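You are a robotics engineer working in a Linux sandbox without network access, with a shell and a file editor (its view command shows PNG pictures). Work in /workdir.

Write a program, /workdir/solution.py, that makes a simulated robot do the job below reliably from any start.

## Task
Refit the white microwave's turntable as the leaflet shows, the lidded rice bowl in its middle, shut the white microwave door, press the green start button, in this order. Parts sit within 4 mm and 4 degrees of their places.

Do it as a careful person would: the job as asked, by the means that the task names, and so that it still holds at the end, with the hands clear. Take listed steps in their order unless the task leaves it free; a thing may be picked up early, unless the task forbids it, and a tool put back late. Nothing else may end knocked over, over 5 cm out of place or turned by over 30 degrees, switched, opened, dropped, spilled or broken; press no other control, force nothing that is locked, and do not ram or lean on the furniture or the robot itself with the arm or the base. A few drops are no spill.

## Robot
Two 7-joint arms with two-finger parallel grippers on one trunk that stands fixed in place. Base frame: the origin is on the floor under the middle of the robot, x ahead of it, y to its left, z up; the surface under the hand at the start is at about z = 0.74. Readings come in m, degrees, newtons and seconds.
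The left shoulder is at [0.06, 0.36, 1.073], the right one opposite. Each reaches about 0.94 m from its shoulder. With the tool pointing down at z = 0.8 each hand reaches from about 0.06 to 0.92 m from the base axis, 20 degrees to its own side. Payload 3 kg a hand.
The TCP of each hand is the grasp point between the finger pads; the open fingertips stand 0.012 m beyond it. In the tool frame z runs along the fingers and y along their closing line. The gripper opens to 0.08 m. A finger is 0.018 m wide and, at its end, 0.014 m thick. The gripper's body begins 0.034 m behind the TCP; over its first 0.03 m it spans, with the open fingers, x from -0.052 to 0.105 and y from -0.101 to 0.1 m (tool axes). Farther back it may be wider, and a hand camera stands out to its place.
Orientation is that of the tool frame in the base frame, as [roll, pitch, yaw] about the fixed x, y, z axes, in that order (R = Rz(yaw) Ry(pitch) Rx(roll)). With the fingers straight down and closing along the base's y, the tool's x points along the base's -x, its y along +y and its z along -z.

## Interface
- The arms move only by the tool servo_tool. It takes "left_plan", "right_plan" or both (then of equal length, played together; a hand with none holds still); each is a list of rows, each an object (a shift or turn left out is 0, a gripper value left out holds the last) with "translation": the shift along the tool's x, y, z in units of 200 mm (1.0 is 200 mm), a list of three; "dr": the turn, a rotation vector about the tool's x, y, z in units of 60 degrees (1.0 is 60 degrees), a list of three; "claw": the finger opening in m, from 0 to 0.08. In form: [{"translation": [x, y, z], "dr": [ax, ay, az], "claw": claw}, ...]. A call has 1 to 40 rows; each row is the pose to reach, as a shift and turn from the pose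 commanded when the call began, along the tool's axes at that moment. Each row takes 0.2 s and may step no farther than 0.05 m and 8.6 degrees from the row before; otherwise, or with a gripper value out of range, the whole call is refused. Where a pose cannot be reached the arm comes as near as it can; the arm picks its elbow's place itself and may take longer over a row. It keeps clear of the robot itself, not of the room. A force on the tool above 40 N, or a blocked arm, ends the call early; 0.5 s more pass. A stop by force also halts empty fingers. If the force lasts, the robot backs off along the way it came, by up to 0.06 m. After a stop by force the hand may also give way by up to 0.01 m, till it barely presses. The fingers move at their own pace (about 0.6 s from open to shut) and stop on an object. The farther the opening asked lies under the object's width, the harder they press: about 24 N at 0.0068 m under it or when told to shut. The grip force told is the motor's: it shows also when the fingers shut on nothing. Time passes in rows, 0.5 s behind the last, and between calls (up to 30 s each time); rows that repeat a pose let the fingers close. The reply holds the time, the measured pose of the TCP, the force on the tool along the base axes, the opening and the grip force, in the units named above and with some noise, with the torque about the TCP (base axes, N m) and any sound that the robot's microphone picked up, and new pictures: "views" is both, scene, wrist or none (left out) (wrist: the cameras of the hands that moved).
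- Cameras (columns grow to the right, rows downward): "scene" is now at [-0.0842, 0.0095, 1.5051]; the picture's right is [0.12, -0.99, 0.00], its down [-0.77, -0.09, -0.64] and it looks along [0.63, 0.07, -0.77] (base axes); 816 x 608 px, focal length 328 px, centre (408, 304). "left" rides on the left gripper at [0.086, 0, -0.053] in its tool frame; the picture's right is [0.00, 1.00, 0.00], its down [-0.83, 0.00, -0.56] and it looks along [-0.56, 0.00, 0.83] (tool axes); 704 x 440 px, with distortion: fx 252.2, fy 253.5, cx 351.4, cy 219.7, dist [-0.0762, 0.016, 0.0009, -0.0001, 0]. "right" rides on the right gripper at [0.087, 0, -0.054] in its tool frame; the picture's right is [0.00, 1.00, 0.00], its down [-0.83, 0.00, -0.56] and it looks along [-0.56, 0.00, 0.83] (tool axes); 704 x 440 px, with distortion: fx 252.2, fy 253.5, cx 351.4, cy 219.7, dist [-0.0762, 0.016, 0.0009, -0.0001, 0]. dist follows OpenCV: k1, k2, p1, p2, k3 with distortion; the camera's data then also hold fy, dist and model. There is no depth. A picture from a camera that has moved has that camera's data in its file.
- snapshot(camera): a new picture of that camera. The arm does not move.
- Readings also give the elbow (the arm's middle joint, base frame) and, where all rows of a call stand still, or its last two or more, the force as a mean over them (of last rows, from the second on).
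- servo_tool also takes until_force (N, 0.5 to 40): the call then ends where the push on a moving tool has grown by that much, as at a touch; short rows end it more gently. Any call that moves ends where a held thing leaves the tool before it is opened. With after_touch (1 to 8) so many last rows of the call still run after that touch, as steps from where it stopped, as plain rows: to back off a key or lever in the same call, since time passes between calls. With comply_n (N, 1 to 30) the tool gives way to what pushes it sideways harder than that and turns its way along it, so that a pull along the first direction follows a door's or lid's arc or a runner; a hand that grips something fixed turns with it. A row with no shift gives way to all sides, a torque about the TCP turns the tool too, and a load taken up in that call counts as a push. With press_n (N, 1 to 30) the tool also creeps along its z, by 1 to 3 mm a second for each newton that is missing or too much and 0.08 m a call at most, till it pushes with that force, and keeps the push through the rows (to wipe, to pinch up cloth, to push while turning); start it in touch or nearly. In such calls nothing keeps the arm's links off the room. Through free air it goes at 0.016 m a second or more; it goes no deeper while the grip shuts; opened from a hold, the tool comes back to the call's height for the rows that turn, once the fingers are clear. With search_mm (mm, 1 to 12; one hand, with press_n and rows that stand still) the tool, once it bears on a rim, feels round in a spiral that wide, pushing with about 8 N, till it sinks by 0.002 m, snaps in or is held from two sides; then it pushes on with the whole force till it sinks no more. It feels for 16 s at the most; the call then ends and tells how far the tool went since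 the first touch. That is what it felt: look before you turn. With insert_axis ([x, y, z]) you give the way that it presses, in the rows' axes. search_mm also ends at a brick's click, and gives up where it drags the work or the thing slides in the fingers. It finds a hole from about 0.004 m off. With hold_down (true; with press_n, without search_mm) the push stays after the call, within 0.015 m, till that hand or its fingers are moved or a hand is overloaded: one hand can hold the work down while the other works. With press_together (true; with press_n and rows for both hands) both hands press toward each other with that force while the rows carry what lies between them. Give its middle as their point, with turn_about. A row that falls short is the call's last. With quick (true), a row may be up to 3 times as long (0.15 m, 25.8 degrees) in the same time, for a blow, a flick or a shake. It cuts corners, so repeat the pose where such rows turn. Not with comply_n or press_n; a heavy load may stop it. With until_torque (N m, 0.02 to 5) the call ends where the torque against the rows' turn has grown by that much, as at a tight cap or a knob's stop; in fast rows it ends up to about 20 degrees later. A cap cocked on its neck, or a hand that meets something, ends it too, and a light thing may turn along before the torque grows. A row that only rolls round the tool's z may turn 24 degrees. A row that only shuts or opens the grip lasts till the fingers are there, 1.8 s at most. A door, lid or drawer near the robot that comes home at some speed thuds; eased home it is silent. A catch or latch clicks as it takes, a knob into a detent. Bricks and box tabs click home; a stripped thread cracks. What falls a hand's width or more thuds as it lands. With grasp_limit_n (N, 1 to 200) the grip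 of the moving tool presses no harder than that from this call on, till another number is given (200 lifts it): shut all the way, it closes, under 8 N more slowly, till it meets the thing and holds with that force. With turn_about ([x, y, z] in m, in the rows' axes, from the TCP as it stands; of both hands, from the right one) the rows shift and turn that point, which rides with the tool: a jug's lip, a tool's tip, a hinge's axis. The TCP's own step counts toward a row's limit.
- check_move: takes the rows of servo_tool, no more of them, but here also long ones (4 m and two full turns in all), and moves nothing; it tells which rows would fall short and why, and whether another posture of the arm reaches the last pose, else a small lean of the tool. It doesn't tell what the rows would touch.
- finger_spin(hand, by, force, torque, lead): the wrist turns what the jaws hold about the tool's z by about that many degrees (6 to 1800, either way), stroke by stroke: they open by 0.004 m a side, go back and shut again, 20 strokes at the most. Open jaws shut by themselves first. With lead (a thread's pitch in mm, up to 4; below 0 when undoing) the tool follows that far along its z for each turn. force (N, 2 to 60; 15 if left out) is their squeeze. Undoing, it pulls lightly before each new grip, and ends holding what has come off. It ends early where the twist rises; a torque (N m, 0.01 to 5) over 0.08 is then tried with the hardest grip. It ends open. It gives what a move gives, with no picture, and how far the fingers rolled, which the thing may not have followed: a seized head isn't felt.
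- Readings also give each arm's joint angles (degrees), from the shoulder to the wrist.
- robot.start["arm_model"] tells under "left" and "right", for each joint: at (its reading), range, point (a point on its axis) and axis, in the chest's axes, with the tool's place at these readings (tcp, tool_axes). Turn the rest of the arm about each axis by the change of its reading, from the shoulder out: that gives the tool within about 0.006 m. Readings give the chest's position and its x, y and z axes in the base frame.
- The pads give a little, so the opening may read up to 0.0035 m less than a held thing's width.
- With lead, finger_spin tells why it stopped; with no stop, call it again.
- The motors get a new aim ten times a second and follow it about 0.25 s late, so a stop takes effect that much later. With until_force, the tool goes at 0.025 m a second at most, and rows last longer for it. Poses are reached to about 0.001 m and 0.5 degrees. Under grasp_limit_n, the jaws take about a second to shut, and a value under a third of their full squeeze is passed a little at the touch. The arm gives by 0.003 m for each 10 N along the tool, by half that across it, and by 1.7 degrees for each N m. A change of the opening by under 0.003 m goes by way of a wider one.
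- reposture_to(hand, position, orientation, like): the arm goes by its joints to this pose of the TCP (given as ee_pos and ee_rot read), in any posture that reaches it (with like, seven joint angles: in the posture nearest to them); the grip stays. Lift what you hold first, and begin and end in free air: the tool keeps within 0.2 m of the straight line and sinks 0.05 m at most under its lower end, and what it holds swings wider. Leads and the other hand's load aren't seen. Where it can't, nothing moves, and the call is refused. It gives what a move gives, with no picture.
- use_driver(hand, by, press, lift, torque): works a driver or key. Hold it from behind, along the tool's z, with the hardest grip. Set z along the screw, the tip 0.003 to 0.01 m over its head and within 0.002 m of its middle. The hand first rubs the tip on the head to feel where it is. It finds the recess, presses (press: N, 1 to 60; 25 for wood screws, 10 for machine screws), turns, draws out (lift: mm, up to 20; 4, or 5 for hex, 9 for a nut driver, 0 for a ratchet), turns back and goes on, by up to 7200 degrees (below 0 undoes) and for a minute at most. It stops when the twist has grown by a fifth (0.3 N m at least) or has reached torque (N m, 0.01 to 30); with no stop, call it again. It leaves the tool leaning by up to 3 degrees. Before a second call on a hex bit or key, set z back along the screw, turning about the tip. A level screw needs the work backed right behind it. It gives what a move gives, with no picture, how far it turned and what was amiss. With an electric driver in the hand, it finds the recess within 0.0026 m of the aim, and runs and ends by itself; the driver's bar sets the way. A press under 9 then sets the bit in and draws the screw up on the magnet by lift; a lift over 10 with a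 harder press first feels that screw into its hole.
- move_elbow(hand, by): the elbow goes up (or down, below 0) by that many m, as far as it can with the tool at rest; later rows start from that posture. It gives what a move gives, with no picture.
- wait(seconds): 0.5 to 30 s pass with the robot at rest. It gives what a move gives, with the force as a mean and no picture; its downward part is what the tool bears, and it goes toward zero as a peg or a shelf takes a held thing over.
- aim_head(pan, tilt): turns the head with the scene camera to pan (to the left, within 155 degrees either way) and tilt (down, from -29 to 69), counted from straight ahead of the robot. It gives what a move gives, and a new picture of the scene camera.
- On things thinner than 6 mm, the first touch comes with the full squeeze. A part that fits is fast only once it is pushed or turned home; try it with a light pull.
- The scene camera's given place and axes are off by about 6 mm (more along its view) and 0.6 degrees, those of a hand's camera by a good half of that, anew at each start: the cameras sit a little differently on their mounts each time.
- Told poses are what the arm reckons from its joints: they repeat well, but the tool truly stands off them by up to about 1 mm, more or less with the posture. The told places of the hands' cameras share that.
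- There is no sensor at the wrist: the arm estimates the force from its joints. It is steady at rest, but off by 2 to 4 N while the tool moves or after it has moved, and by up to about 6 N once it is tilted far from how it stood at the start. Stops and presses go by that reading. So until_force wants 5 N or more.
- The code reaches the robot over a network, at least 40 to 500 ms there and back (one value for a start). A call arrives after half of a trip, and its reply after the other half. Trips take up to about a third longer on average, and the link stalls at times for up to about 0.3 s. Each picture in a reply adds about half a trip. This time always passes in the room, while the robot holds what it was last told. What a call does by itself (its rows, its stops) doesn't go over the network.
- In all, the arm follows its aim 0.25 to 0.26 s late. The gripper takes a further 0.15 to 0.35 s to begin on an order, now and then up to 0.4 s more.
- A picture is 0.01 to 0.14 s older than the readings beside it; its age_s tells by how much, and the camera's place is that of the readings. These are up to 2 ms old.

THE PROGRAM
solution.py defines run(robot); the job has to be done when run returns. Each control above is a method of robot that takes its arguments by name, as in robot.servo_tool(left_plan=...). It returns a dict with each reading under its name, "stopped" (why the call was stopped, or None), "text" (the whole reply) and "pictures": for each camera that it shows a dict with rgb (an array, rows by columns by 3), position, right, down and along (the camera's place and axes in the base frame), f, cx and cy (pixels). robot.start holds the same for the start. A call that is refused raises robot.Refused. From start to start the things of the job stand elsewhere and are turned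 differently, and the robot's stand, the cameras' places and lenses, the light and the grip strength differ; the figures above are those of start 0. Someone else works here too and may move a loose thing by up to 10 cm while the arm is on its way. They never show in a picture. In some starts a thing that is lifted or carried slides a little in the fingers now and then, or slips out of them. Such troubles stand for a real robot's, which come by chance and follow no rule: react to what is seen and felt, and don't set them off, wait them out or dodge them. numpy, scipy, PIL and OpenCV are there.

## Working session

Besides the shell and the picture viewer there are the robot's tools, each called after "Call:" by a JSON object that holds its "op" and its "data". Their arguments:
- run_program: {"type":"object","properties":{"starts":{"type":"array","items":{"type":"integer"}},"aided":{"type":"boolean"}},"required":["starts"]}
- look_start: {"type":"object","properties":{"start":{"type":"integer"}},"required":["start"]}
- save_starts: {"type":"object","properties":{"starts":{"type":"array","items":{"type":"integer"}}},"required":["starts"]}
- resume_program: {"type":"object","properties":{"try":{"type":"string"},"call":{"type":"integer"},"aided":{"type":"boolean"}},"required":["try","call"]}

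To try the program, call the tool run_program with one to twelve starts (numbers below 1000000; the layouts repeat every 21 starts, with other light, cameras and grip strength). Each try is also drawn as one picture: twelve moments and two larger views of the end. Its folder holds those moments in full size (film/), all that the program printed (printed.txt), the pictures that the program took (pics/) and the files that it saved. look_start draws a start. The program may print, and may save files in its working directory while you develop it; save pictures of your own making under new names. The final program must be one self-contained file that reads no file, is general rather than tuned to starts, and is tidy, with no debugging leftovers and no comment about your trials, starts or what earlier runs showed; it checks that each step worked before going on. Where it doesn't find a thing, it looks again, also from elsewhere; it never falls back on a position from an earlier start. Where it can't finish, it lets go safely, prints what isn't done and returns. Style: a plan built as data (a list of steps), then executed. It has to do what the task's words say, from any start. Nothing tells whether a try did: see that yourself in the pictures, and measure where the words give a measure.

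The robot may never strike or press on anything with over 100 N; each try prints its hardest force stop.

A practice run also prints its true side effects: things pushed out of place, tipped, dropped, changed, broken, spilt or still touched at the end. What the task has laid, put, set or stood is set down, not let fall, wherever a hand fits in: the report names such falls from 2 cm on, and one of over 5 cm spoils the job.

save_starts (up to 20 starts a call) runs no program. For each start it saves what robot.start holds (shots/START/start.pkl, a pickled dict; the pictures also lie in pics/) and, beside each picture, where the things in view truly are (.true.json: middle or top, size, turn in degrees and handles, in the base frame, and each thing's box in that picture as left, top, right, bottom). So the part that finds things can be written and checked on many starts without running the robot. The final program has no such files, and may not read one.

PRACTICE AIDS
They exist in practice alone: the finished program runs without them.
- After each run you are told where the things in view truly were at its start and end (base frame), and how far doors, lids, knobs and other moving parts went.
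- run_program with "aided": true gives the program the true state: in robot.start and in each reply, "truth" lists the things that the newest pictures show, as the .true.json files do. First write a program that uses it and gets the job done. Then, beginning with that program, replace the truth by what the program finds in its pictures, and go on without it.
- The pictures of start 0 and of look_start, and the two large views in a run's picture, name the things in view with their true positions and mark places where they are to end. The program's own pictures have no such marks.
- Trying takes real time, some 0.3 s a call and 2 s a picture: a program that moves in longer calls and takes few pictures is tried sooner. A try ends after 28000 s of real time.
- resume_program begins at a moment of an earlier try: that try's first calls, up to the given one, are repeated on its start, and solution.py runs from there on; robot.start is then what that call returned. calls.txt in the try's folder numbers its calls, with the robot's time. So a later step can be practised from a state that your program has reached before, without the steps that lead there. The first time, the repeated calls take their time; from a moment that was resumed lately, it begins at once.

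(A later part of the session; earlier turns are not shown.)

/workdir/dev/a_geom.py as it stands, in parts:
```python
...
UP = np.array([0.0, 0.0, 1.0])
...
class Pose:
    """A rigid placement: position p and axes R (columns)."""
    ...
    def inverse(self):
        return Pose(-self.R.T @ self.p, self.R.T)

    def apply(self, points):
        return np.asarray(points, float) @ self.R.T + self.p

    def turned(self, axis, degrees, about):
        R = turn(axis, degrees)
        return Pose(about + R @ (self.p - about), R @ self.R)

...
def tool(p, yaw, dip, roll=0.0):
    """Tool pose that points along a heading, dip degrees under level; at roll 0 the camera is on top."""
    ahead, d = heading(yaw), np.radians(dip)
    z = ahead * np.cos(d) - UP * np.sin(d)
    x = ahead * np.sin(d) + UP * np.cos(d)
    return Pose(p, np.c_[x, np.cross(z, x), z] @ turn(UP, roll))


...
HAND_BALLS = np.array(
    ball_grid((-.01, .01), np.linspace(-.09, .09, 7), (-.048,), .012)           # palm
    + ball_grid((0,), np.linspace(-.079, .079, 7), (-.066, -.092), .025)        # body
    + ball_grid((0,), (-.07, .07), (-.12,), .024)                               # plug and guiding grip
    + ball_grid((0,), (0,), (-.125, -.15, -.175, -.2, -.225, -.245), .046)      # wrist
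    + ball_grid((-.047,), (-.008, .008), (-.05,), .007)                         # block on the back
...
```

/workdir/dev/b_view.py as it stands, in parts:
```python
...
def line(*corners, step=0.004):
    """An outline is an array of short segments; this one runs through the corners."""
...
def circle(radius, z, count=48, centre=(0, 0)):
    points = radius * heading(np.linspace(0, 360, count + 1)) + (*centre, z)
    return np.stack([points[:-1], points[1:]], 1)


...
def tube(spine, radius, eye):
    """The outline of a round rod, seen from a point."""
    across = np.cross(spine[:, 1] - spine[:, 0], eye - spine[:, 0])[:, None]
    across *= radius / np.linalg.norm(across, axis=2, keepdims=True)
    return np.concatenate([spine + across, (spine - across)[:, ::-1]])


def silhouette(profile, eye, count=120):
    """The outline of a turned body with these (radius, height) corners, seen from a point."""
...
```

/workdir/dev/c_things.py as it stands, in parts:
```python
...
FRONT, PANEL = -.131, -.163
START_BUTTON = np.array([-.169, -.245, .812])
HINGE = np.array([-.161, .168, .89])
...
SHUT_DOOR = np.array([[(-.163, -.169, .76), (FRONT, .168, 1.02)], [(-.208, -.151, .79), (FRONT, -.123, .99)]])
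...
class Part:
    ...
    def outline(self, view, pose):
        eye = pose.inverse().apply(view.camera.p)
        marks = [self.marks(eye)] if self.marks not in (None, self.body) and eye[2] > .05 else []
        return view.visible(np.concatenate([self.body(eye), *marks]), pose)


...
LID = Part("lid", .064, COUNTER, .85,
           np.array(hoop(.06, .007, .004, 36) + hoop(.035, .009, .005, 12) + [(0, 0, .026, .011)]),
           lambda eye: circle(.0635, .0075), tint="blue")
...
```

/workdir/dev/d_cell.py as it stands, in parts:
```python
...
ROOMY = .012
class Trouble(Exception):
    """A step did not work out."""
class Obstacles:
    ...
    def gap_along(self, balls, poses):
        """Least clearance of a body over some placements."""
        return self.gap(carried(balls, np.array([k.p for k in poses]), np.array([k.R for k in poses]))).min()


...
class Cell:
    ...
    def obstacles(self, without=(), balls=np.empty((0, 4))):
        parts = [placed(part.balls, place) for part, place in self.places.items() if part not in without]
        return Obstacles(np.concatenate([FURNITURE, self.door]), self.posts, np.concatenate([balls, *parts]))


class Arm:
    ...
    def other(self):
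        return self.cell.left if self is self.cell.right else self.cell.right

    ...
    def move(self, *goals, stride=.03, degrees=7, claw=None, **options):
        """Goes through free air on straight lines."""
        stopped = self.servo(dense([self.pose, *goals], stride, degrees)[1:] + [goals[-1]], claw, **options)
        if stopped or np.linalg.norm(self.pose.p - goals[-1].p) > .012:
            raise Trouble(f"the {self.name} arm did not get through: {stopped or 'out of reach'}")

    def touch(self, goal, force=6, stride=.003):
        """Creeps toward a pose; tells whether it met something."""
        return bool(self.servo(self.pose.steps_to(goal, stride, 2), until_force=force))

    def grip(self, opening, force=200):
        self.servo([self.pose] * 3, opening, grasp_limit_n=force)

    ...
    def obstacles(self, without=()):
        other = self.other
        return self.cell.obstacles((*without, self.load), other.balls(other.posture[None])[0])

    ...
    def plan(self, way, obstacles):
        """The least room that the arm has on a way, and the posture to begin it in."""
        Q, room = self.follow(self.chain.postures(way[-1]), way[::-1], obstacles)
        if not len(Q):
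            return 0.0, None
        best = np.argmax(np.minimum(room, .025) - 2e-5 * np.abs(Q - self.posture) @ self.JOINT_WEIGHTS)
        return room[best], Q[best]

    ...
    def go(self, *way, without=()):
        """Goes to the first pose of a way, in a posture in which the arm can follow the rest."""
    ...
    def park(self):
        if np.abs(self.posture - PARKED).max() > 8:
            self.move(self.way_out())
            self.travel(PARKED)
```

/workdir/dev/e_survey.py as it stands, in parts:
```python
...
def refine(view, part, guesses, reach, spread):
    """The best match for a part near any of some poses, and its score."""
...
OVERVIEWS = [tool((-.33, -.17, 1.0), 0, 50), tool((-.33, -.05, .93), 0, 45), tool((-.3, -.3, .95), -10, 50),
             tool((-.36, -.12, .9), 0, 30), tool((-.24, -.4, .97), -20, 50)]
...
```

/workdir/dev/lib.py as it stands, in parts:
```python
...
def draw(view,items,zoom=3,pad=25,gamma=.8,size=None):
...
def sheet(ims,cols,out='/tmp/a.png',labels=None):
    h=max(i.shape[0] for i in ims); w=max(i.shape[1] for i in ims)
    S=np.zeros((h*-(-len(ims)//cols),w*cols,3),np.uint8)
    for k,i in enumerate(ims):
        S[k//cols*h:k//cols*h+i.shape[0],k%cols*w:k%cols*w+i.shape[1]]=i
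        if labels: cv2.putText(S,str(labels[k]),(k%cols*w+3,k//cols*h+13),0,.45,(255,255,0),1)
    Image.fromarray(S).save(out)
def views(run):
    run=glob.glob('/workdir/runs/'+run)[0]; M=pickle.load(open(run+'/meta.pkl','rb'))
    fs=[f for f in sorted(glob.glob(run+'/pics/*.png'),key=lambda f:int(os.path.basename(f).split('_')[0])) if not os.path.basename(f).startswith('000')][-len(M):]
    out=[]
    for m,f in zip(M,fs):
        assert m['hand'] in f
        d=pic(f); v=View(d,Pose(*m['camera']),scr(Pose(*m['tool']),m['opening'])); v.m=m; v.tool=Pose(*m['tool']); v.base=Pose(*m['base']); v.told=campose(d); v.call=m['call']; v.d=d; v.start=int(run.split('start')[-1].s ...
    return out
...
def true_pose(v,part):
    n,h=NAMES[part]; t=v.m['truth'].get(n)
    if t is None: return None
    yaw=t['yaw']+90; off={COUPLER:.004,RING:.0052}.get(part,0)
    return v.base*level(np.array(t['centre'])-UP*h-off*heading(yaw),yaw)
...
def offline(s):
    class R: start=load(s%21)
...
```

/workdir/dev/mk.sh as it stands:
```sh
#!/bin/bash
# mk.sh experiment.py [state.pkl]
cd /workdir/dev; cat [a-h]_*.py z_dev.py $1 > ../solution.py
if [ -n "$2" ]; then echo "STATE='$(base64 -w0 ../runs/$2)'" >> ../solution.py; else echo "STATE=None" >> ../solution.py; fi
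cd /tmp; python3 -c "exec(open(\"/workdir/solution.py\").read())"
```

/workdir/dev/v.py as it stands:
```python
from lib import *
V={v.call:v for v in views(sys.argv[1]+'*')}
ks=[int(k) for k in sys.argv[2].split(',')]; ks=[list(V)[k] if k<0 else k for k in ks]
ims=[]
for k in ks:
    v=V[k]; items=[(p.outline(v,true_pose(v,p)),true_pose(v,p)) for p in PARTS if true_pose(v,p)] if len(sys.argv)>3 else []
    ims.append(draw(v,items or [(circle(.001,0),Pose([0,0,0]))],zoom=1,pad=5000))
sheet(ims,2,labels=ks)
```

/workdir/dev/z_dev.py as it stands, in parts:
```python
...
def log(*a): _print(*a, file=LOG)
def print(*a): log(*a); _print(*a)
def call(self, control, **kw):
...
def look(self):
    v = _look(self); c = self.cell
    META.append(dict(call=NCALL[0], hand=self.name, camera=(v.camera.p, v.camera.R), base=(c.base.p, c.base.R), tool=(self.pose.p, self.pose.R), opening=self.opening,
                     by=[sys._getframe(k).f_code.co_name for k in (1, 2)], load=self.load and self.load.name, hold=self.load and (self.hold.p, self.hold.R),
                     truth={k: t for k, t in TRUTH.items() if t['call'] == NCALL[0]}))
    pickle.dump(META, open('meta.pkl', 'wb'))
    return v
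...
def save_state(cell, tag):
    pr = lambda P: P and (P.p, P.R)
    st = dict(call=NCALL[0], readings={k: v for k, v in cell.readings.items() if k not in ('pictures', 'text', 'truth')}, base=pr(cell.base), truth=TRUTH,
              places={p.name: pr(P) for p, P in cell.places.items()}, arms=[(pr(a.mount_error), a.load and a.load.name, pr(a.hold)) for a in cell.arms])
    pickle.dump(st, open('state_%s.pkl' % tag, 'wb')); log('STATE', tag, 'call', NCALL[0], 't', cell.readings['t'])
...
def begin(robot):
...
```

View /workdir/start0/pics/000_scene.png

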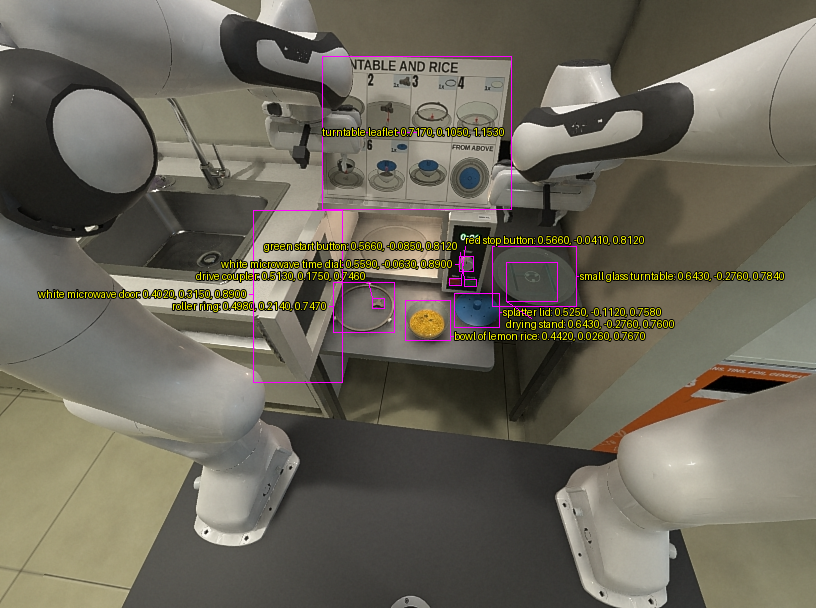

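```bash
cd /workdir/dev && cat > h_job.py <<'EOF'


# ---------------------------------------------------------------- the door and the button

def roomiest(cell, ways):
    """The arm and the way that suit each other best."""
    for enough in (ROOMY, 0):
        for way, arm in product(ways, cell.arms[::-1]):
            if arm.plan(way, cell.obstacles())[0] > enough:
                arm.other.park()
                arm.grip(0)
                return arm, way
    raise Trouble("neither arm has room for the move")


def shut_door(cell):
    """The fingertips push the door round by its outer face and ease it home."""
    homes = [tool((PANEL - .012, -.07, .995), 0, dip, roll) for dip, roll in ((75, 180), (60, 180), (88, 180))]
    arcs = [[home.turned(UP, -angle, HINGE) for angle in range(97, 0, -3)] for home in homes]
    arm, way = roomiest(cell, [[arc[0] + UP * .07, *arc] for arc in arcs])
    arm.go(*way)
    arm.move(way[1])
    for k in range(2, len(way) - 1, 8):
        arm.move(*way[k:min(k + 8, len(way) - 1)], stride=.008)
        arm.look(); log(TRUTH['white microwave door'])
    arm.touch(arm.pose + (.03, 0, 0), 15, .002)
    arm.look(); log(TRUTH['white microwave door'])
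    cell.door = SHUT_DOOR
    arm.move(arm.pose + (-.03, 0, .01))
    arm.look(); log(TRUTH['white microwave door'])


def press_start(cell):
    presses = [tool(START_BUTTON, yaw, dip) * Pose((0, 0, -.012)) for yaw, dip in product((0, -10, 10), (12, 20))]
    arm, way = roomiest(cell, [[press + (-.08, 0, 0), press] for press in presses])
    arm.go(*way)
    arm.look()
    arm.move(way[1] + (-.012, 0, 0))
    arm.look()
    arm.touch(way[1] + (.008, 0, 0), 8, .001)
    arm.look(); log(TRUTH['green start button'])
    arm.move(way[0])
    arm.look(); log(TRUTH['green start button'])
EOF
cat > x2.py <<'EOF'
def run(robot):
    cell=begin(robot)
    shut_door(cell); save_state(cell,'door')
    cell.left.park(); cell.right.go(OVERVIEWS[0]); cell.right.look()
    press_start(cell)
    cell.left.park(); cell.right.go(OVERVIEWS[0]); cell.right.look()
    log(cell.call('wait',seconds=2)['text'])
EOF
./mk.sh x2.py 035_start3/state_lid.pkl
cat > /tmp/t.py <<'EOF'
import sys; sys.path.insert(0,'/workdir/dev')
from lib import *
for s in (0,2,5,6,7,11,12):
    c=offline(s); c.places={}
    homes = [tool((PANEL - .012, -.07, .995), 0, dip, roll) for dip, roll in ((75, 180), (60, 180), (88, 180))]
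    arcs = [[home.turned(UP, -angle, HINGE) for angle in range(97, 0, -3)] for home in homes]
    presses = [tool(START_BUTTON, yaw, dip) * Pose((0, 0, -.012)) for yaw, dip in product((0, -10, 10), (12, 20))]
    print(s,[[round(1e3*float(a.plan([arc[0]+UP*.07,*arc],c.obstacles())[0])) for a in c.arms] for arc in arcs],[[round(1e3*float(a.plan([p+(-.08,0,0),p],c.obstacles())[0])) for a in c.arms] for p in presses])
print([c.obstacles().gap_along(HAND_BALLS,[p]) for p in presses],[c.obstacles().gap_along(HAND_BALLS,a) for a in arcs])
EOF
python3 /tmp/t.py
```

```text
0 [[11, 0], [0, 0], [16, 0]] [[59, 47], [61, 52], [60, 66], [63, 65], [56, 26], [59, 26]]
2 [[24, 0], [17, 0], [25, 0]] [[53, 30], [54, 31], [54, 58], [55, 61], [51, 25], [52, 11]]
5 [[26, 0], [20, 0], [26, 0]] [[51, 26], [51, 25], [52, 42], [52, 46], [50, 20], [50, 0]]
6 [[29, 0], [25, 0], [31, 0]] [[50, 26], [50, 14], [50, 29], [50, 37], [36, 15], [50, 0]]
7 [[14, 0], [3, 0], [24, 0]] [[52, 25], [53, 26], [54, 42], [55, 42], [51, 27], [52, 7]]
11 [[34, 0], [28, 0], [39, 3]] [[35, 23], [30, 0], [37, 29], [42, 25], [19, 17], [27, 0]]
12 [[0, 0], [0, 0], [5, 0]] [[57, 36], [60, 34], [59, 44], [62, 43], [55, 29], [58, 25]]
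[np.float64(0.022345486477017402), np.float64(0.00906882007420063), np.float64(0.020291543945670128), np.float64(0.007449677594006061), np.float64(0.023060153618454933), np.float64(0.009918834462761879)] [np.float64(-0.005876048088073731), np.float64(-0.03130514252185822), np.float64(0.010621750831604004)]
```

Call:
{"op": "resume_program", "data": {"try": "035_start3", "call": 190, "aided": true}}

```text
start 3: the program ran to its end; ended at 547 s after 51 calls; force stops 0; side effects: none; picture: runs/036_start3/film.png
truly, at the start (base frame, m): roller ring middle [0.524, 0.179, 0.747], turned -78.0 degrees; small glass turntable middle [0.67, -0.351, 0.784], turned -97.0 degrees; bowl of lemon rice middle [0.492, -0.024, 0.767], turned -90.0 degrees; splatter lid middle [0.589, -0.165, 0.758], turned -97.0 degrees; drive coupler middle [0.613, 0.028, 0.746], turned -92.0 degrees; white microwave door middle [0.452, 0.265, 0.89], turned to 90.0 degrees (shut 0.0, open 90.0); green start button middle [0.616, -0.135, 0.812], slid to -0.0 (shut 0.0, open 0.003); white microwave time dial middle [0.609, -0.113, 0.89], turned to 0.0 degrees (shut 0.0, open 300.0); turntable leaflet middle [0.767, 0.055, 1.153], turned -90.0 degrees; red stop button middle [0.616, -0.091, 0.812], slid to -0.0 (shut 0.0, open 0.003); drying stand middle [0.67, -0.351, 0.76], turned -97.0 degrees
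truly, at the end (base frame, m): white microwave door middle [0.633, 0.109, 0.89], turned to -0.0 degrees (shut 0.0, open 90.0); green start button middle [0.616, -0.135, 0.812], slid to -0.0 (shut 0.0, open 0.003); white microwave time dial middle [0.609, -0.113, 0.89], turned to 0.0 degrees (shut 0.0, open 300.0); red stop button middle [0.616, -0.091, 0.812], slid to -0.0 (shut 0.0, open 0.003); turntable leaflet middle [0.767, 0.055, 1.153], turned -90.0 degrees; drying stand middle [0.669, -0.35, 0.76], turned -97.0 degrees
truly, parts that move: white microwave door turns from 0 (shut) to 90 (open) degrees: 90 at the start, -0 to 90 on the way, -0 at the end; green start button slides from 0 (shut) to 3 (open) mm: -0 at the start, -0 to 2.5 on the way, -0 at the end; white microwave time dial turns from 0 (shut) to 300 (open) degrees: 0 at the start, 0 to 0 on the way, 0 at the end; red stop button slides from 0 (shut) to 3 (open) mm: -0 at the start, -0 to -0 on the way, -0 at the end
```

```bash
cd /workdir/dev && sed "s/'handles.*'now'/now/; s/q \[[^]]*\]//; s/  */ /g" ../runs/036_start3/log.txt | cut -c1-230 | tail -75
```

```text
 #191 r serv t444 [-0.1592 -0.0356 0.8993] h-8 d22 F [ 4.5 1.8 -0.6] o0.0245 g0 
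 #192 r repo t447 [-0.1998 -0.1341 0.8174] h-42 d42 F [ 3.1 3.9 -1.3] o0.0245 g0 off 0 
 #193 r repo t449 [-0.28 -0.2038 0.8967] h-79 d58 F [ 2.7 2.3 -2.8] o0.0245 g0 off 1 
 #194 r repo t451 [-0.3737 -0.2722 1.0189] h-114 d62 F [ 2.5 -0.3 -3.3] o0.0245 g0 off 3 
 #195 r repo t453 [-0.4795 -0.3822 1.1296] h-126 d60 F [ 1.2 -0.4 -4.3] o0.0245 g0 off 1 
 #196 r repo t455 [-0.4635 -0.4334 1.2205] h-153 d76 F [ 0.9 1.1 -0.5] o0.0245 g0 off 0 
 #197 r repo t457 [-0.472 -0.47 1.3116] h0 d90 F [ 0. 1.4 -1.5] o0.0245 g0 off 0 
 #198 l serv t459 [-0.4723 0.2502 1.3113] h90 d90 F [0.1 0.2 1. ] o0.0000 g34 
 #199 l serv t461 [-0.4723 0.2502 1.3113] h90 d90 F [-0.3 0.2 1.1] o0.0000 g34 
 #200 l repo t465 [-0.4167 0.2053 1.1934] h-106 d82 F [-0.1 -0.3 0.5] o0.0000 g35 off 0 
 #201 l repo t468 [-0.3954 0.2112 1.0647] h-97 d75 F [1.2 0.5 1. ] o0.0000 g35 off 2 
 #202 l serv t470 [-0.3954 0.2111 1.0657] h-98 d75 F [1.5 1.2 1.1] o0.0000 g35 
 #203 l serv t471 [-0.3956 0.21 0.9947] h-97 d75 F [1.7 1.1 0.1] o0.0000 g35 
 #204 l serv t476 [-0.3924 0.1122 0.9948] h-73 d75 F [1.1 2.1 1.2] o0.0000 g35 
{'name': 'white microwave door', 'centre': [0.463, 0.216, 0.89], now: 73.1, 'shut_open': [0.0, 90.0], 'call': 205}
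 #206 l serv t481 [-0.3503 0.0221 0.9952] h-49 d75 F [1.8 0.5 0.5] o0.0000 g36 
{'name': 'white microwave door', 'centre': [0.502, 0.157, 0.89], now: 49.0, 'shut_open': [0.0, 90.0], 'call': 207}
 #208 l serv t486 [-0.2741 -0.0416 0.9948] h-24 d75 F [1.2 0.8 1.4] o0.0000 g35 
{'name': 'white microwave door', 'centre': [0.561, 0.119, 0.89], now: 24.9, 'shut_open': [0.0, 90.0], 'call': 209}
 #210 l serv t490 [-0.1914 -0.0688 0.9952] h-4 d75 F [-0.4 1.4 1.4] o0.0000 g34 
{'name': 'white microwave door', 'centre': [0.622, 0.109, 0.89], now: 3.9, 'shut_open': [0.0, 90.0], 'call': 211}
 #212 l serv t494 [-0.1756 -0.0685 0.9951] h-4 d75 F [-2.7 1.5 1. ] o0.0000 g34 {'stopped': "stopped in row 12 (left hand): the force on the tool changed by as much as was asked; the commanded pose now lies on the row's line, as f
{'name': 'white microwave door', 'centre': [0.633, 0.109, 0.89], now: -0.0, 'shut_open': [0.0, 90.0], 'call': 213}
 #214 l serv t496 [-0.2045 -0.0681 1.0051] h-4 d75 F [ 1.7 -1.2 0.4] o0.0000 g34 
{'name': 'white microwave door', 'centre': [0.633, 0.109, 0.89], now: -0.0, 'shut_open': [0.0, 90.0], 'call': 215}
STATE door call 215 t 496.5
 #216 l serv t499 [-0.2456 -0.0682 1.0052] h-4 d75 F [1.5 0.7 1.4] o0.0000 g35 
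 #217 l repo t502 [-0.3272 0.046 1.2189] h27 d75 F [ 0.3 -0.1 0.5] o0.0000 g35 off 1 
 #218 l repo t504 [-0.4722 0.2502 1.3116] h90 d90 F [1.2 1. 0.4] o0.0000 g34 off 0 
 #219 r serv t506 [-0.4721 -0.4698 1.3115] h0 d90 F [0.9 0.7 0.2] o0.0245 g0 
 #220 r repo t510 [-0.2861 -0.4016 1.1982] h-52 d52 F [ 1.4 1.8 -1. ] o0.0245 g0 off 0 
 #221 r repo t513 [-0.3305 -0.1702 0.9996] h-0 d50 F [1.3 1.3 0.2] o0.0245 g0 off 3 
 #222 r serv t514 [-0.3292 -0.1702 1. ] h-0 d50 F [1.8 1.7 1. ] o0.0245 g0 
 #224 r serv t517 [-0.3293 -0.1702 1. ] h-0 d50 F [1.6 2.1 0.2] o0.0000 g35 
 #225 r serv t519 [-0.3293 -0.1702 1. ] h-0 d50 F [1.4 2.6 1. ] o0.0000 g35 
 #226 r repo t521 [-0.2944 -0.2637 0.8853] h-20 d33 F [2.9 1.3 0.8] o0.0000 g35 off 1 
 #227 r repo t523 [-0.2604 -0.2452 0.8342] h-0 d12 F [ 1.9 -0.5 -1.3] o0.0000 g34 off 2 
 #228 r serv t524 [-0.2608 -0.2451 0.8152] h-0 d12 F [ 1.6 2.2 -1.1] o0.0000 g35 
 #230 r serv t527 [-0.193 -0.2441 0.8141] h0 d12 F [ 2. 0.8 -0.4] o0.0000 g34 
 #232 r serv t532 [-0.1802 -0.2446 0.8141] h0 d12 F [0.3 1.1 0.5] o0.0000 g35 {'stopped': "stopped in row 20 (right hand): the force on the tool changed by as much as was asked; the commanded pose now lies on the row's line, as fa
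{'name': 'green start button', 'centre': [0.618, -0.135, 0.812], now: 0.0025, 'shut_open': [0.0, 0.003], 'call': 233}
 #234 r serv t535 [-0.2595 -0.2451 0.8151] h0 d12 F [1.1 1. 1.1] o0.0000 g35 
{'name': 'green start button', 'centre': [0.616, -0.135, 0.812], now: -0.0, 'shut_open': [0.0, 0.003], 'call': 235}
 #236 r serv t537 [-0.2597 -0.2455 0.8348] h-0 d12 F [3. 1.2 0. ] o0.0000 g35 
 #237 r repo t540 [-0.2948 -0.262 0.888 ] h-20 d34 F [ 2.6 1.2 -1.6] o0.0000 g35 off 3 
 #238 r repo t542 [-0.3298 -0.17 0.9998] h-0 d50 F [0. 1.4 1. ] o0.0000 g35 off 1 
 #239 r serv t543 [-0.3299 -0.17 1.0001] h-0 d50 F [1.9 2.3 0.1] o0.0000 g34 
t: 546.4
left_ee_pos: [0.3086, 0.3601, 1.3114]
left_ee_rot: [179.9, 0.1, -90.1]
left_wrist_force: [0.5, -0.3, 0.2]
left_mean force: [0.5, -0.18, 0.13]
left_wrist_torque: [0.25, 0.14, 0.14]
left_opening: 0.0
left_grip_force: 34.5
left_joint angles: [-0.1, -50.0, 0.1, 124.9, -0.1, 105.1, 89.9]
left_elbow: [-0.1289, 0.36, 1.3391]
right_ee_pos: [0.4511, -0.0599, 1.0]
right_ee_rot: [179.9, -40.3, 0.0]
right_wrist_force: [2.6, 2.8, -0.2]
right_mean force: [2.12, 2.42, -0.5]
right_wrist_torque: [-0.52, 0.0, 0.06]
right_opening: 0.0
right_grip_force: 34.6
right_joint angles: [11.0, -11.5, 26.7, 148.8, -66.2, 20.7, -82.0]
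right_elbow: [0.0621, -0.3221, 1.397]
chest position: [0.0001, 0.0001, 1.073]
chest axes: [[1.0, 0.0, 0.0], [0.0, 1.0, 0.0], [0.0, 0.0, 1.0]]
head pan, tilt: [1.6, 48.7]
```

View /workdir/runs/036_start3/film.png

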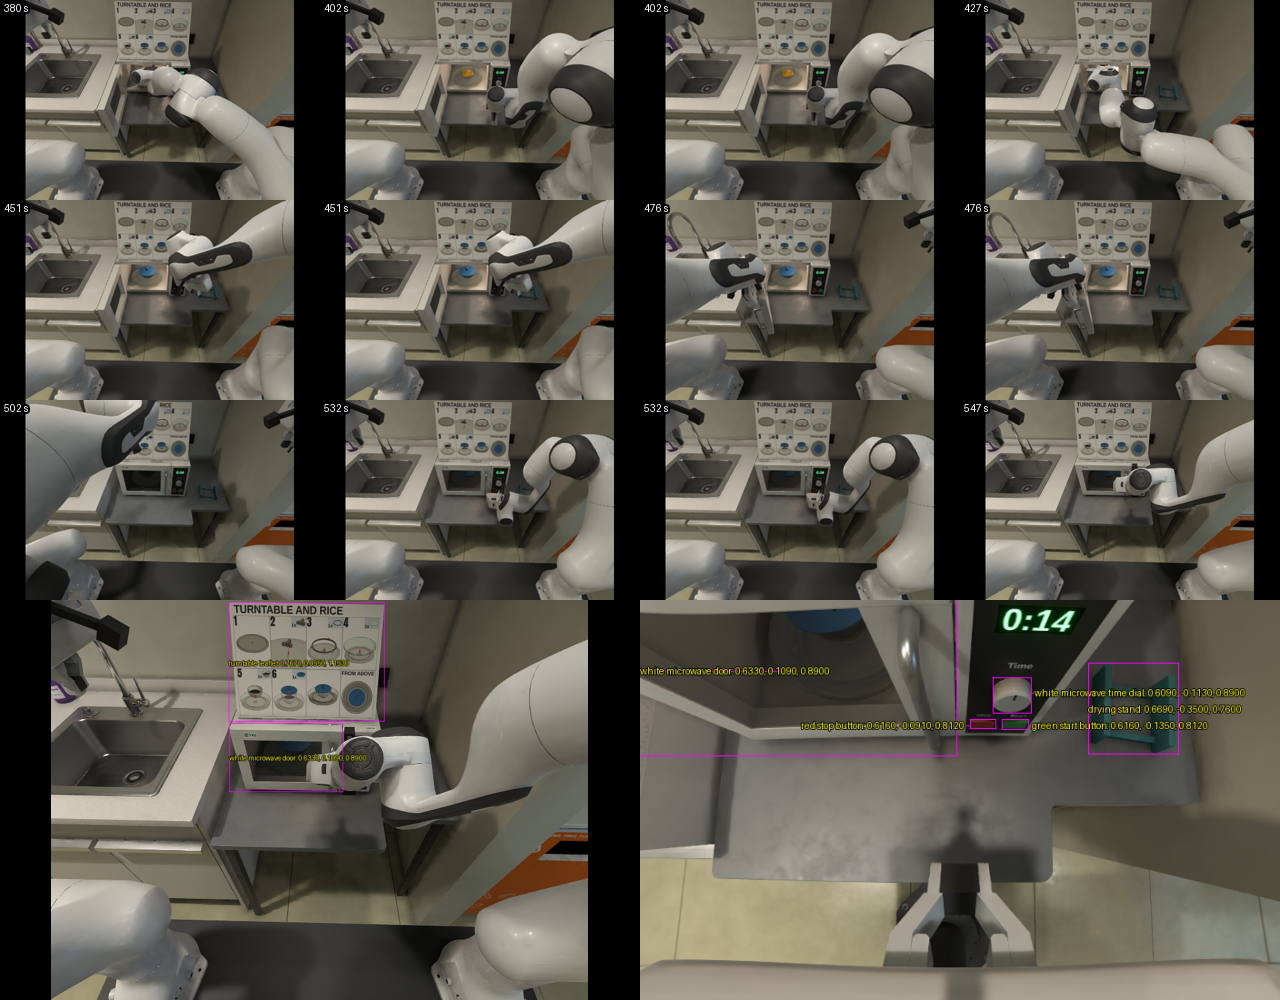

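```bash
cd /workdir/dev && grep -E '#(212|214|232|234) ' ../runs/036_start3/log.txt | cut -c100-900; grep -ih 'sound\|click\|thud\|heard' ../runs/*/log.txt | cut -c1-60,120-400 | sed 's/.*{/{/' | sort | uniq -c | sort -rn | head; python3 v.py 036 211,215,229,233 && echo ok
```

```text
5, 114, 46, 48, -1]  {'stopped': "stopped in row 12 (left hand): the force on the tool changed by as much as was asked; the commanded pose now lies on the row's line, as far along as the tool got", 'heard': 'click'}
0, 119, 44, 47, 1]  
-151, 72, -16]  {'stopped': "stopped in row 20 (right hand): the force on the tool changed by as much as was asked; the commanded pose now lies on the row's line, as far along as the tool got", 'heard': 'click'}
 -146, 79, -13]  
      1 {'stopped': "stopped in row 12 (left hand): the force on the tool changed by as much as was asked; the commanded pose now lies on the row's line, as far along as the tool got", 'heard': 'click'}
      1   #61 r serv t123 [-0.0108 -0.0053  0.7995] h-0 d41 F [ 1.  'stopped': "stopped in row 9 (right hand): the force on the tool changed by as much as was asked; the commanded pose now lies on the row's line, as far along as the tool got", 'heard': 'snap'}
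      1   #58 l serv t143 [-0.0093 -0.0063  0.7994] h21 d40 F [0.4 1pped': "stopped in row 11 (left hand): the force on the tool changed by as much as was asked; the commanded pose now lies on the row's line, as far along as the tool got", 'heard': 'snap'}
      1   #49 r serv t100 [-0.0133  0.0007  0.7991] h-0 d40 F [-0.7 'stopped': "stopped in row 12 (right hand): the force on the tool changed by as much as was asked; the commanded pose now lies on the row's line, as far along as the tool got", 'heard': 'snap'}
      1   #232 r serv t532 [-0.1802 -0.2446  0.8141] h0 d12 F [0.3 1opped': "stopped in row 20 (right hand): the force on the tool changed by as much as was asked; the commanded pose now lies on the row's line, as far along as the tool got", 'heard': 'click'}
ok
```

View /tmp/a.png

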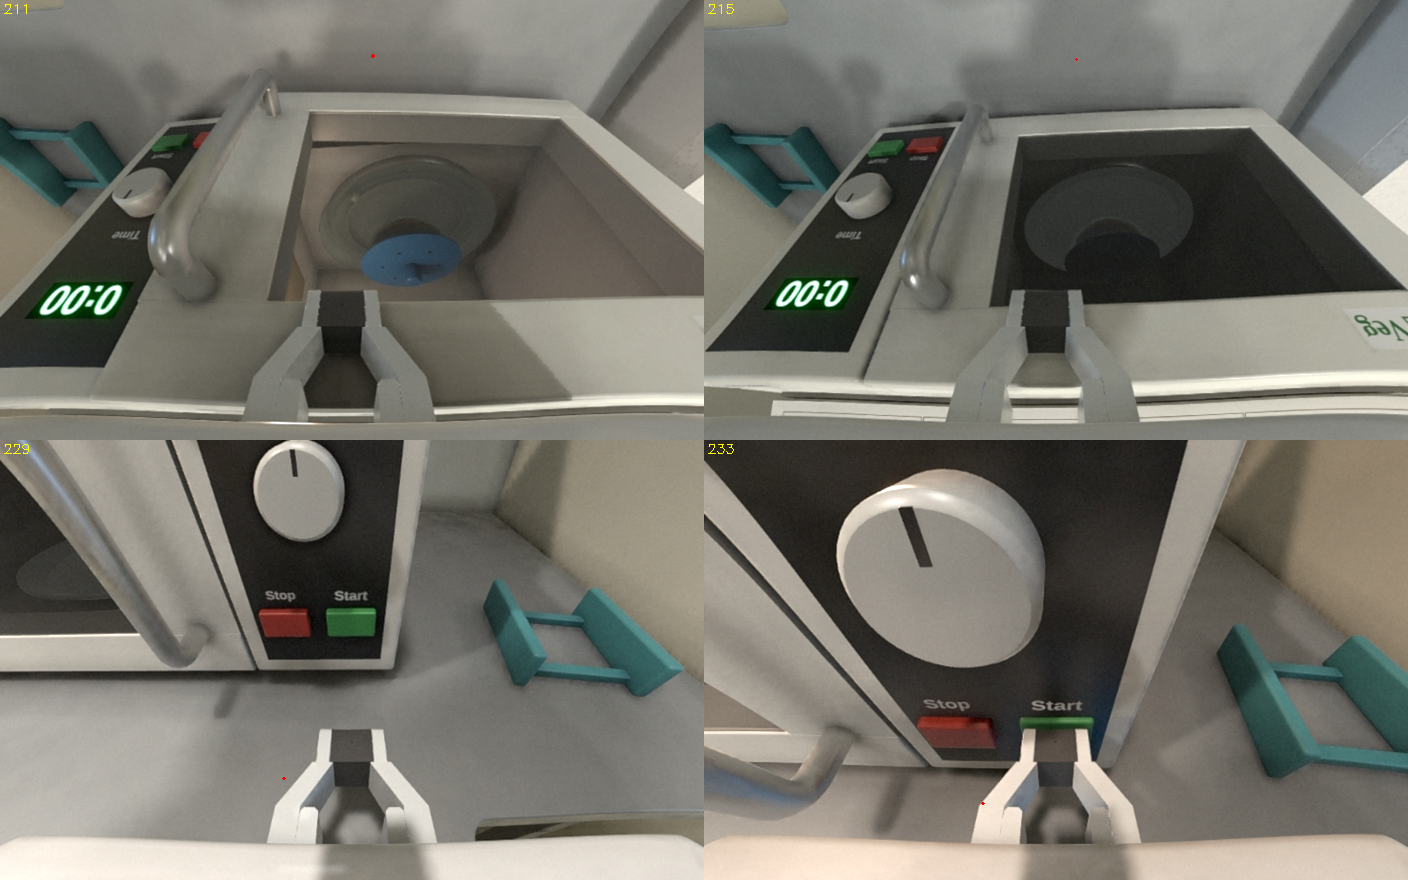

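```bash
cd /workdir/dev
cat > /tmp/t.py <<'EOF'
import sys; sys.path.insert(0,'/workdir/dev')
from lib import *
V=views('035*'); ims=[]
for prof in (((.052, 0), (.0635, .0056), (.0635, .0085), (.03, .0135)),((.052, 0), (.0635, .0056), (.063, .008), (.045,.0115),(.025, .014)),((.05, 0), (.064, .005), (.064, .008), (.03, .0135))):
  LID.body=lambda eye: silhouette(prof,eye); ims=[]
  for v in V:
    T=true_pose(v,LID)
    if T is None: continue
    if v.m['load']:
        g=v.tool*Pose(*v.m['hold']); G=[g.turned(v.tool.R[:,1],d,v.tool.p) for d in range(-9,10,3)]; sp=(.002,.002,.002,2,2,0)
    else: G=[T+(.003,-.002,0)]; sp=(.003,.003,0,0,0,0)
    P,s=refine(v,LID,G,.01,sp); print(v.call,v.m['by'],((P.p-T.p)*1e3).round(1),'tilt %.1f'%P.tilt,v.m['truth']['splatter lid']['tilt'],'%.2f'%s)
    ims.append(draw(v,[(LID.outline(v,P),P)],size=(450,260),pad=40))
  print()
sheet(ims,3)
EOF
python3 /tmp/t.py
```

```text
171 ['find', 'do'] [-0.4  1.2  0. ] tilt 0.0 0 0.77
176 ['confirm', 'fetch'] [ 0.9 -1.5  0. ] tilt 0.0 0 0.60
179 ['confirm', 'take'] [ 2.1 -1.4  0. ] tilt 0.0 0 0.45
183 ['fetch', 'run'] [ 6.5  1.7 -1.3] tilt 2.5 0 0.42
185 ['seat', 'run'] [14.8 -4.5  5.2] tilt 32.5 33 0.42
188 ['seat', 'run'] [ 1.  -0.6  2.1] tilt 0.5 1 0.29
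194 ['run', '<module>'] [1.4 1.  0. ] tilt 0.0 0 0.76

171 ['find', 'do'] [-0.4  0.8  0. ] tilt 0.0 0 0.75
176 ['confirm', 'fetch'] [ 0.9 -1.4  0. ] tilt 0.0 0 0.55
179 ['confirm', 'take'] [ 2.  -1.4  0. ] tilt 0.0 0 0.43
183 ['fetch', 'run'] [ 7.6  2.6 -1.7] tilt 3.1 0 0.42
185 ['seat', 'run'] [14.1 -4.2  4.7] tilt 32.2 33 0.42
188 ['seat', 'run'] [ 0.4 -0.5  3. ] tilt 0.9 1 0.30
194 ['run', '<module>'] [1.6 0.8 0. ] tilt 0.0 0 0.74

171 ['find', 'do'] [0.2 1.  0. ] tilt 0.0 0 0.78
176 ['confirm', 'fetch'] [ 2.  -1.8  0. ] tilt 0.0 0 0.61
179 ['confirm', 'take'] [ 3.3 -2.5  0. ] tilt 0.0 0 0.45
183 ['fetch', 'run'] [15.5  1.6 -2.3] tilt 3.4 0 0.40
185 ['seat', 'run'] [20.9 -4.8  8.2] tilt 34.6 33 0.38
188 ['seat', 'run'] [ 1.7 -0.7  2.9] tilt 0.5 1 0.29
194 ['run', '<module>'] [2.5 1.1 0. ] tilt 0.0 0 0.76
```

View /tmp/a.png

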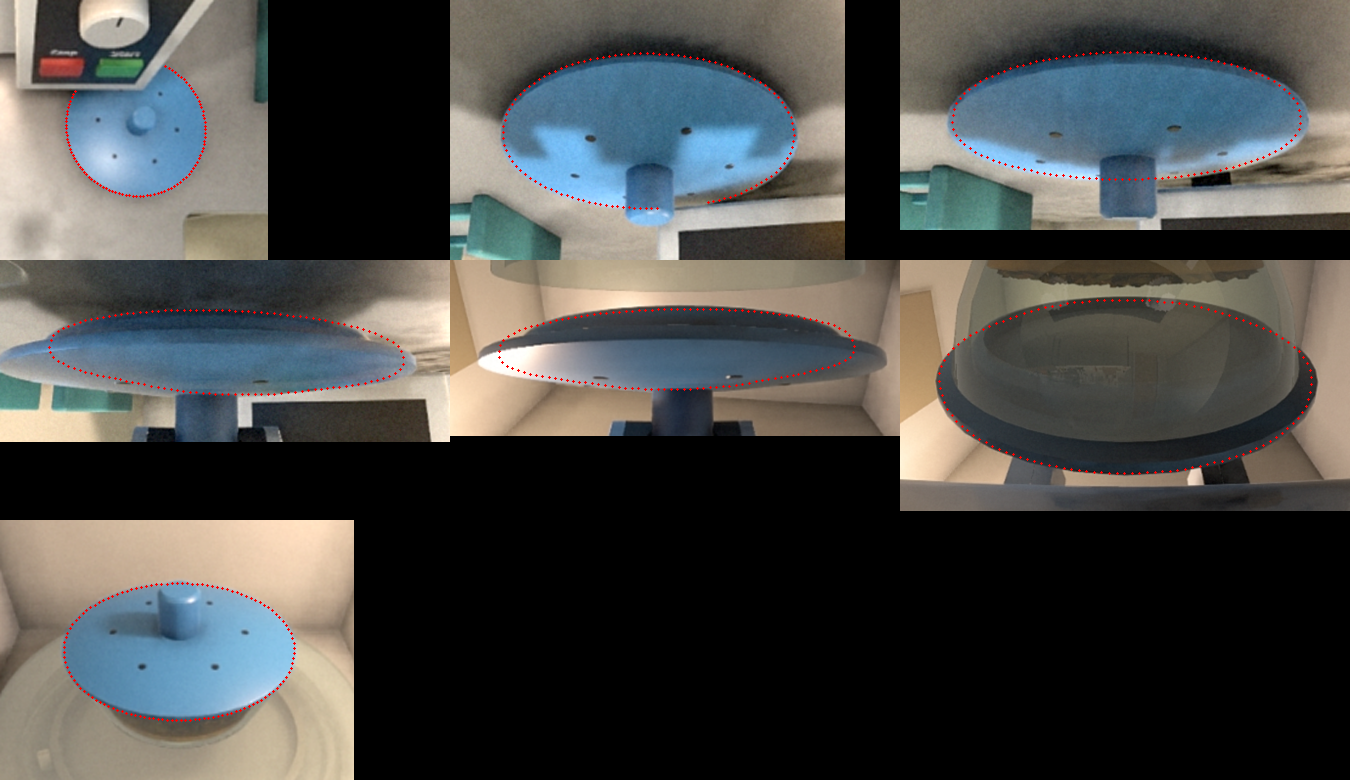

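```bash
cd /workdir/dev; ls; cat h_job.py | head -20
```

```text
a_geom.py
b_view.py
c.sh
c_things.py
d_cell.py
e_survey.py
f_transfer.py
g_parts.py
h_job.py
l.sh
lib.py
mk.sh
mont.py
old
p.sh
rep.py
t1.py
t2.py
t3.py
t4.py
t5.py
t6.py
v.py
x1.py
x2.py
x3.py
x_main.py
z_dev.py


# ---------------------------------------------------------------- the door and the button

def roomiest(cell, ways):
    """The arm and the way that suit each other best."""
    for enough in (ROOMY, 0):
        for way, arm in product(ways, cell.arms[::-1]):
            if arm.plan(way, cell.obstacles())[0] > enough:
                arm.other.park()
                arm.grip(0)
                return arm, way
    raise Trouble("neither arm has room for the move")


def shut_door(cell):
    """The fingertips push the door round by its outer face and ease it home."""
    homes = [tool((PANEL - .012, -.07, .995), 0, dip, roll) for dip, roll in ((75, 180), (60, 180), (88, 180))]
    arcs = [[home.turned(UP, -angle, HINGE) for angle in range(97, 0, -3)] for home in homes]
    arm, way = roomiest(cell, [[arc[0] + UP * .07, *arc] for arc in arcs])
```

```bash
cd /workdir/dev && cat > /tmp/t.py <<'EOF'
import sys; sys.path.insert(0,'/workdir/dev')
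from lib import *
V={v.call:v for v in views('035*')}; ims=[]
H=V[183].tool.inverse()*true_pose(V[183],LID)
prof=((.052, 0), (.0635, .0056), (.0635, .0075), (.04,.0115), (.012, .0145))
for k in (179,183,185):
    v=V[k]; T=true_pose(v,LID) if k<185 else v.tool*H
    eye=T.inverse().apply(v.camera.p); print(k,eye)
    ims.append(draw(v,[(silhouette(prof,eye),T),(circle(.052,0,90),T),(circle(.0635,.0056,120),T),(silhouette(((.0105,.0145),(.0105,.036)),eye,60),T)],size=(1300,330),pad=60))
sheet(ims,1)
EOF
python3 /tmp/t.py
```

```text
179 [-0.1218  0.0164  0.0456]
183 [-0.1089  0.015   0.021 ]
185 [-0.1083  0.0148  0.021 ]
```

View /tmp/a.png

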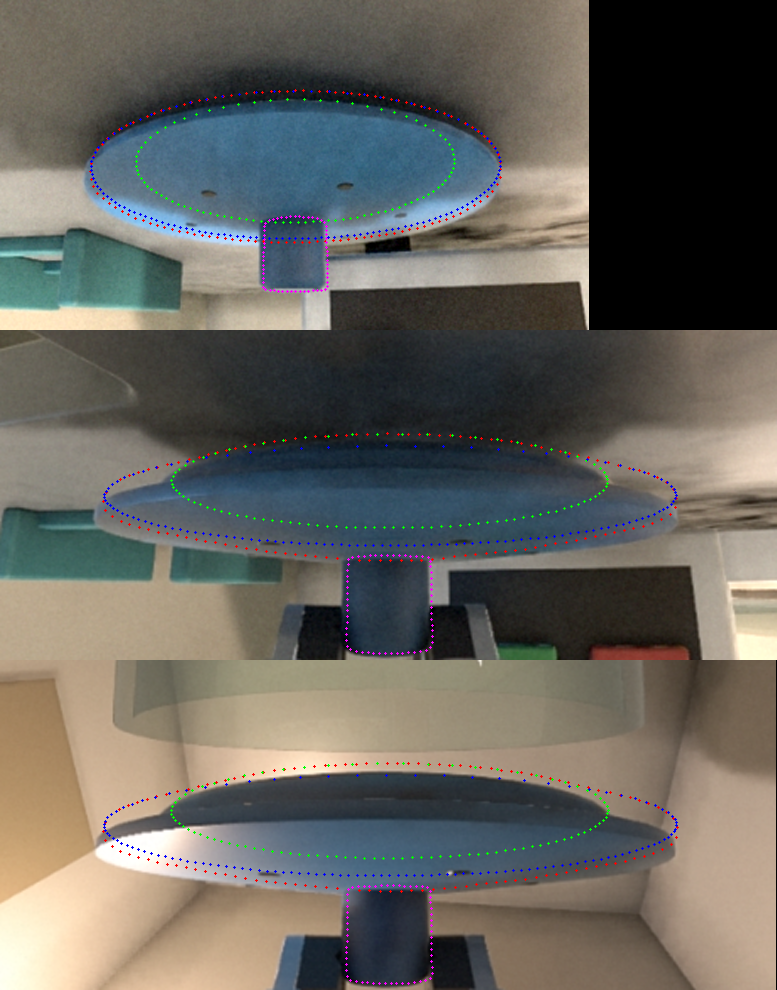

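```bash
cd /workdir/dev && cat > /tmp/t.py <<'EOF'
import sys; sys.path.insert(0,'/workdir/dev')
from lib import *
V=views('035*'); ims=[]
print(V[-1].m['truth']['splatter lid'],V[-1].m['truth']['bowl of lemon rice'])
for prof in (((.053,0),(.064,.008),(.064,.0102),(.04,.0135),(.012,.015)),((.053,0),(.0635,.008),(.0635,.01),(.012,.015)),((.053,.0005),(.0635,.0085),(.0635,.0105),(.03,.014))):
  LID.body=lambda eye: np.concatenate([silhouette(prof,eye,90),tube(line((0,0,.016),(0,0,.034),step=.0015),.0105,eye)]); ims=[]
  for v in V:
    T=true_pose(v,LID)
    if T is None: continue
    if v.m['load']:
        g=v.tool*Pose(*v.m['hold']); 
        if v.call==185: g=v.tool*H
        if v.call==183: H=Pose(*v.m['hold'])
        G=[g.turned(v.tool.R[:,1],d,v.tool.p) for d in range(-9,10,3)]; sp=(.002,.002,.002,2,2,0)
    else: G=[T+(.003,-.002,0)]; sp=(.003,.003,0,0,0,0); g=T
    P,s=refine(v,LID,G,.01,sp); print(v.call,v.m['by'],((P.apply(UP*.018)-T.apply(UP*.018))*1e3).round(1),'kin',((P.p-g.p)*1e3).round(1),'tilt %.1f'%P.tilt,v.m['truth']['splatter lid']['tilt'],'%.2f'%s)
    ims.append(draw(v,[(LID.outline(v,P),P)],size=(450,260),pad=40))
  print()
sheet(ims,3)
EOF
python3 /tmp/t.py
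```

```text
{'name': 'splatter lid', 'centre': [0.781, 0.11, 0.867], 'size': [0.128, 0.128, 0.036], 'yaw': -90.0, 'tilt': 0, 'foot_top_z': [0.849, 0.885], 'call': 194} {'name': 'bowl of lemon rice', 'centre': [0.781, 0.11, 0.828], 'size': [0.121, 0.121, 0.055], 'yaw': -92.0, 'tilt': 0, 'foot_top_z': [0.801, 0.856], 'call': 194}
171 ['find', 'do'] [-0.4  1.7  0. ] kin [-0.4  1.7  0. ] tilt 0.0 0 0.59
176 ['confirm', 'fetch'] [-0.7 -0.7  0. ] kin [-0.7 -0.7  0. ] tilt 0.0 0 0.60
179 ['confirm', 'take'] [-0.3 -1.   0. ] kin [-0.3 -1.   0. ] tilt 0.0 0 0.53
183 ['fetch', 'run'] [ 1.  -1.3 -0.5] kin [ 0.8 -0.2 -0.9] tilt 2.1 0 0.43
185 ['seat', 'run'] [ 8.3 -1.5  2.8] kin [ 7.8 -2.1  2.5] tilt 31.8 33 0.38
188 ['seat', 'run'] [ 1.5 -1.   0.6] kin [ 1.6 -0.8  0.6] tilt 0.7 1 0.23
194 ['run', '<module>'] [-0.5  0.7  0. ] kin [-0.5  0.7  0. ] tilt 0.0 0 0.62

171 ['find', 'do'] [-0.8  1.7  0. ] kin [-0.8  1.7  0. ] tilt 0.0 0 0.59
176 ['confirm', 'fetch'] [-1.3 -0.6  0. ] kin [-1.3 -0.6  0. ] tilt 0.0 0 0.60
179 ['confirm', 'take'] [-1.  -0.9  0. ] kin [-1.  -0.9  0. ] tilt 0.0 0 0.52
183 ['fetch', 'run'] [ 2.3 -1.6  0.2] kin [ 2.6 -0.7 -0.2] tilt 0.6 0 0.44
185 ['seat', 'run'] [ 6.  -1.3  2.3] kin [ 5.6 -1.8  2. ] tilt 31.8 33 0.40
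188 ['seat', 'run'] [ 0.7 -0.9  0.4] kin [ 0.8 -0.7  0.4] tilt 0.8 1 0.23
194 ['run', '<module>'] [-1.1  0.9  0. ] kin [-1.1  0.9  0. ] tilt 0.0 0 0.65

171 ['find', 'do'] [-0.8  1.8  0. ] kin [-0.8  1.8  0. ] tilt 0.0 0 0.60
176 ['confirm', 'fetch'] [-1.7 -0.4  0. ] kin [-1.7 -0.4  0. ] tilt 0.0 0 0.58
179 ['confirm', 'take'] [-1.4 -0.8  0. ] kin [-1.4 -0.8  0. ] tilt 0.0 0 0.52
183 ['fetch', 'run'] [ 2.  -1.6 -0.5] kin [ 2.1 -0.5 -0.9] tilt 1.1 0 0.45
185 ['seat', 'run'] [ 7.3 -1.4  2.5] kin [ 7.1 -2.   2.4] tilt 32.4 33 0.39
188 ['seat', 'run'] [ 0.7 -1.  -0. ] kin [ 0.9 -0.8 -0. ] tilt 0.8 1 0.23
194 ['run', '<module>'] [-1.6  0.8  0. ] kin [-1.6  0.8  0. ] tilt 0.0 0 0.64
```

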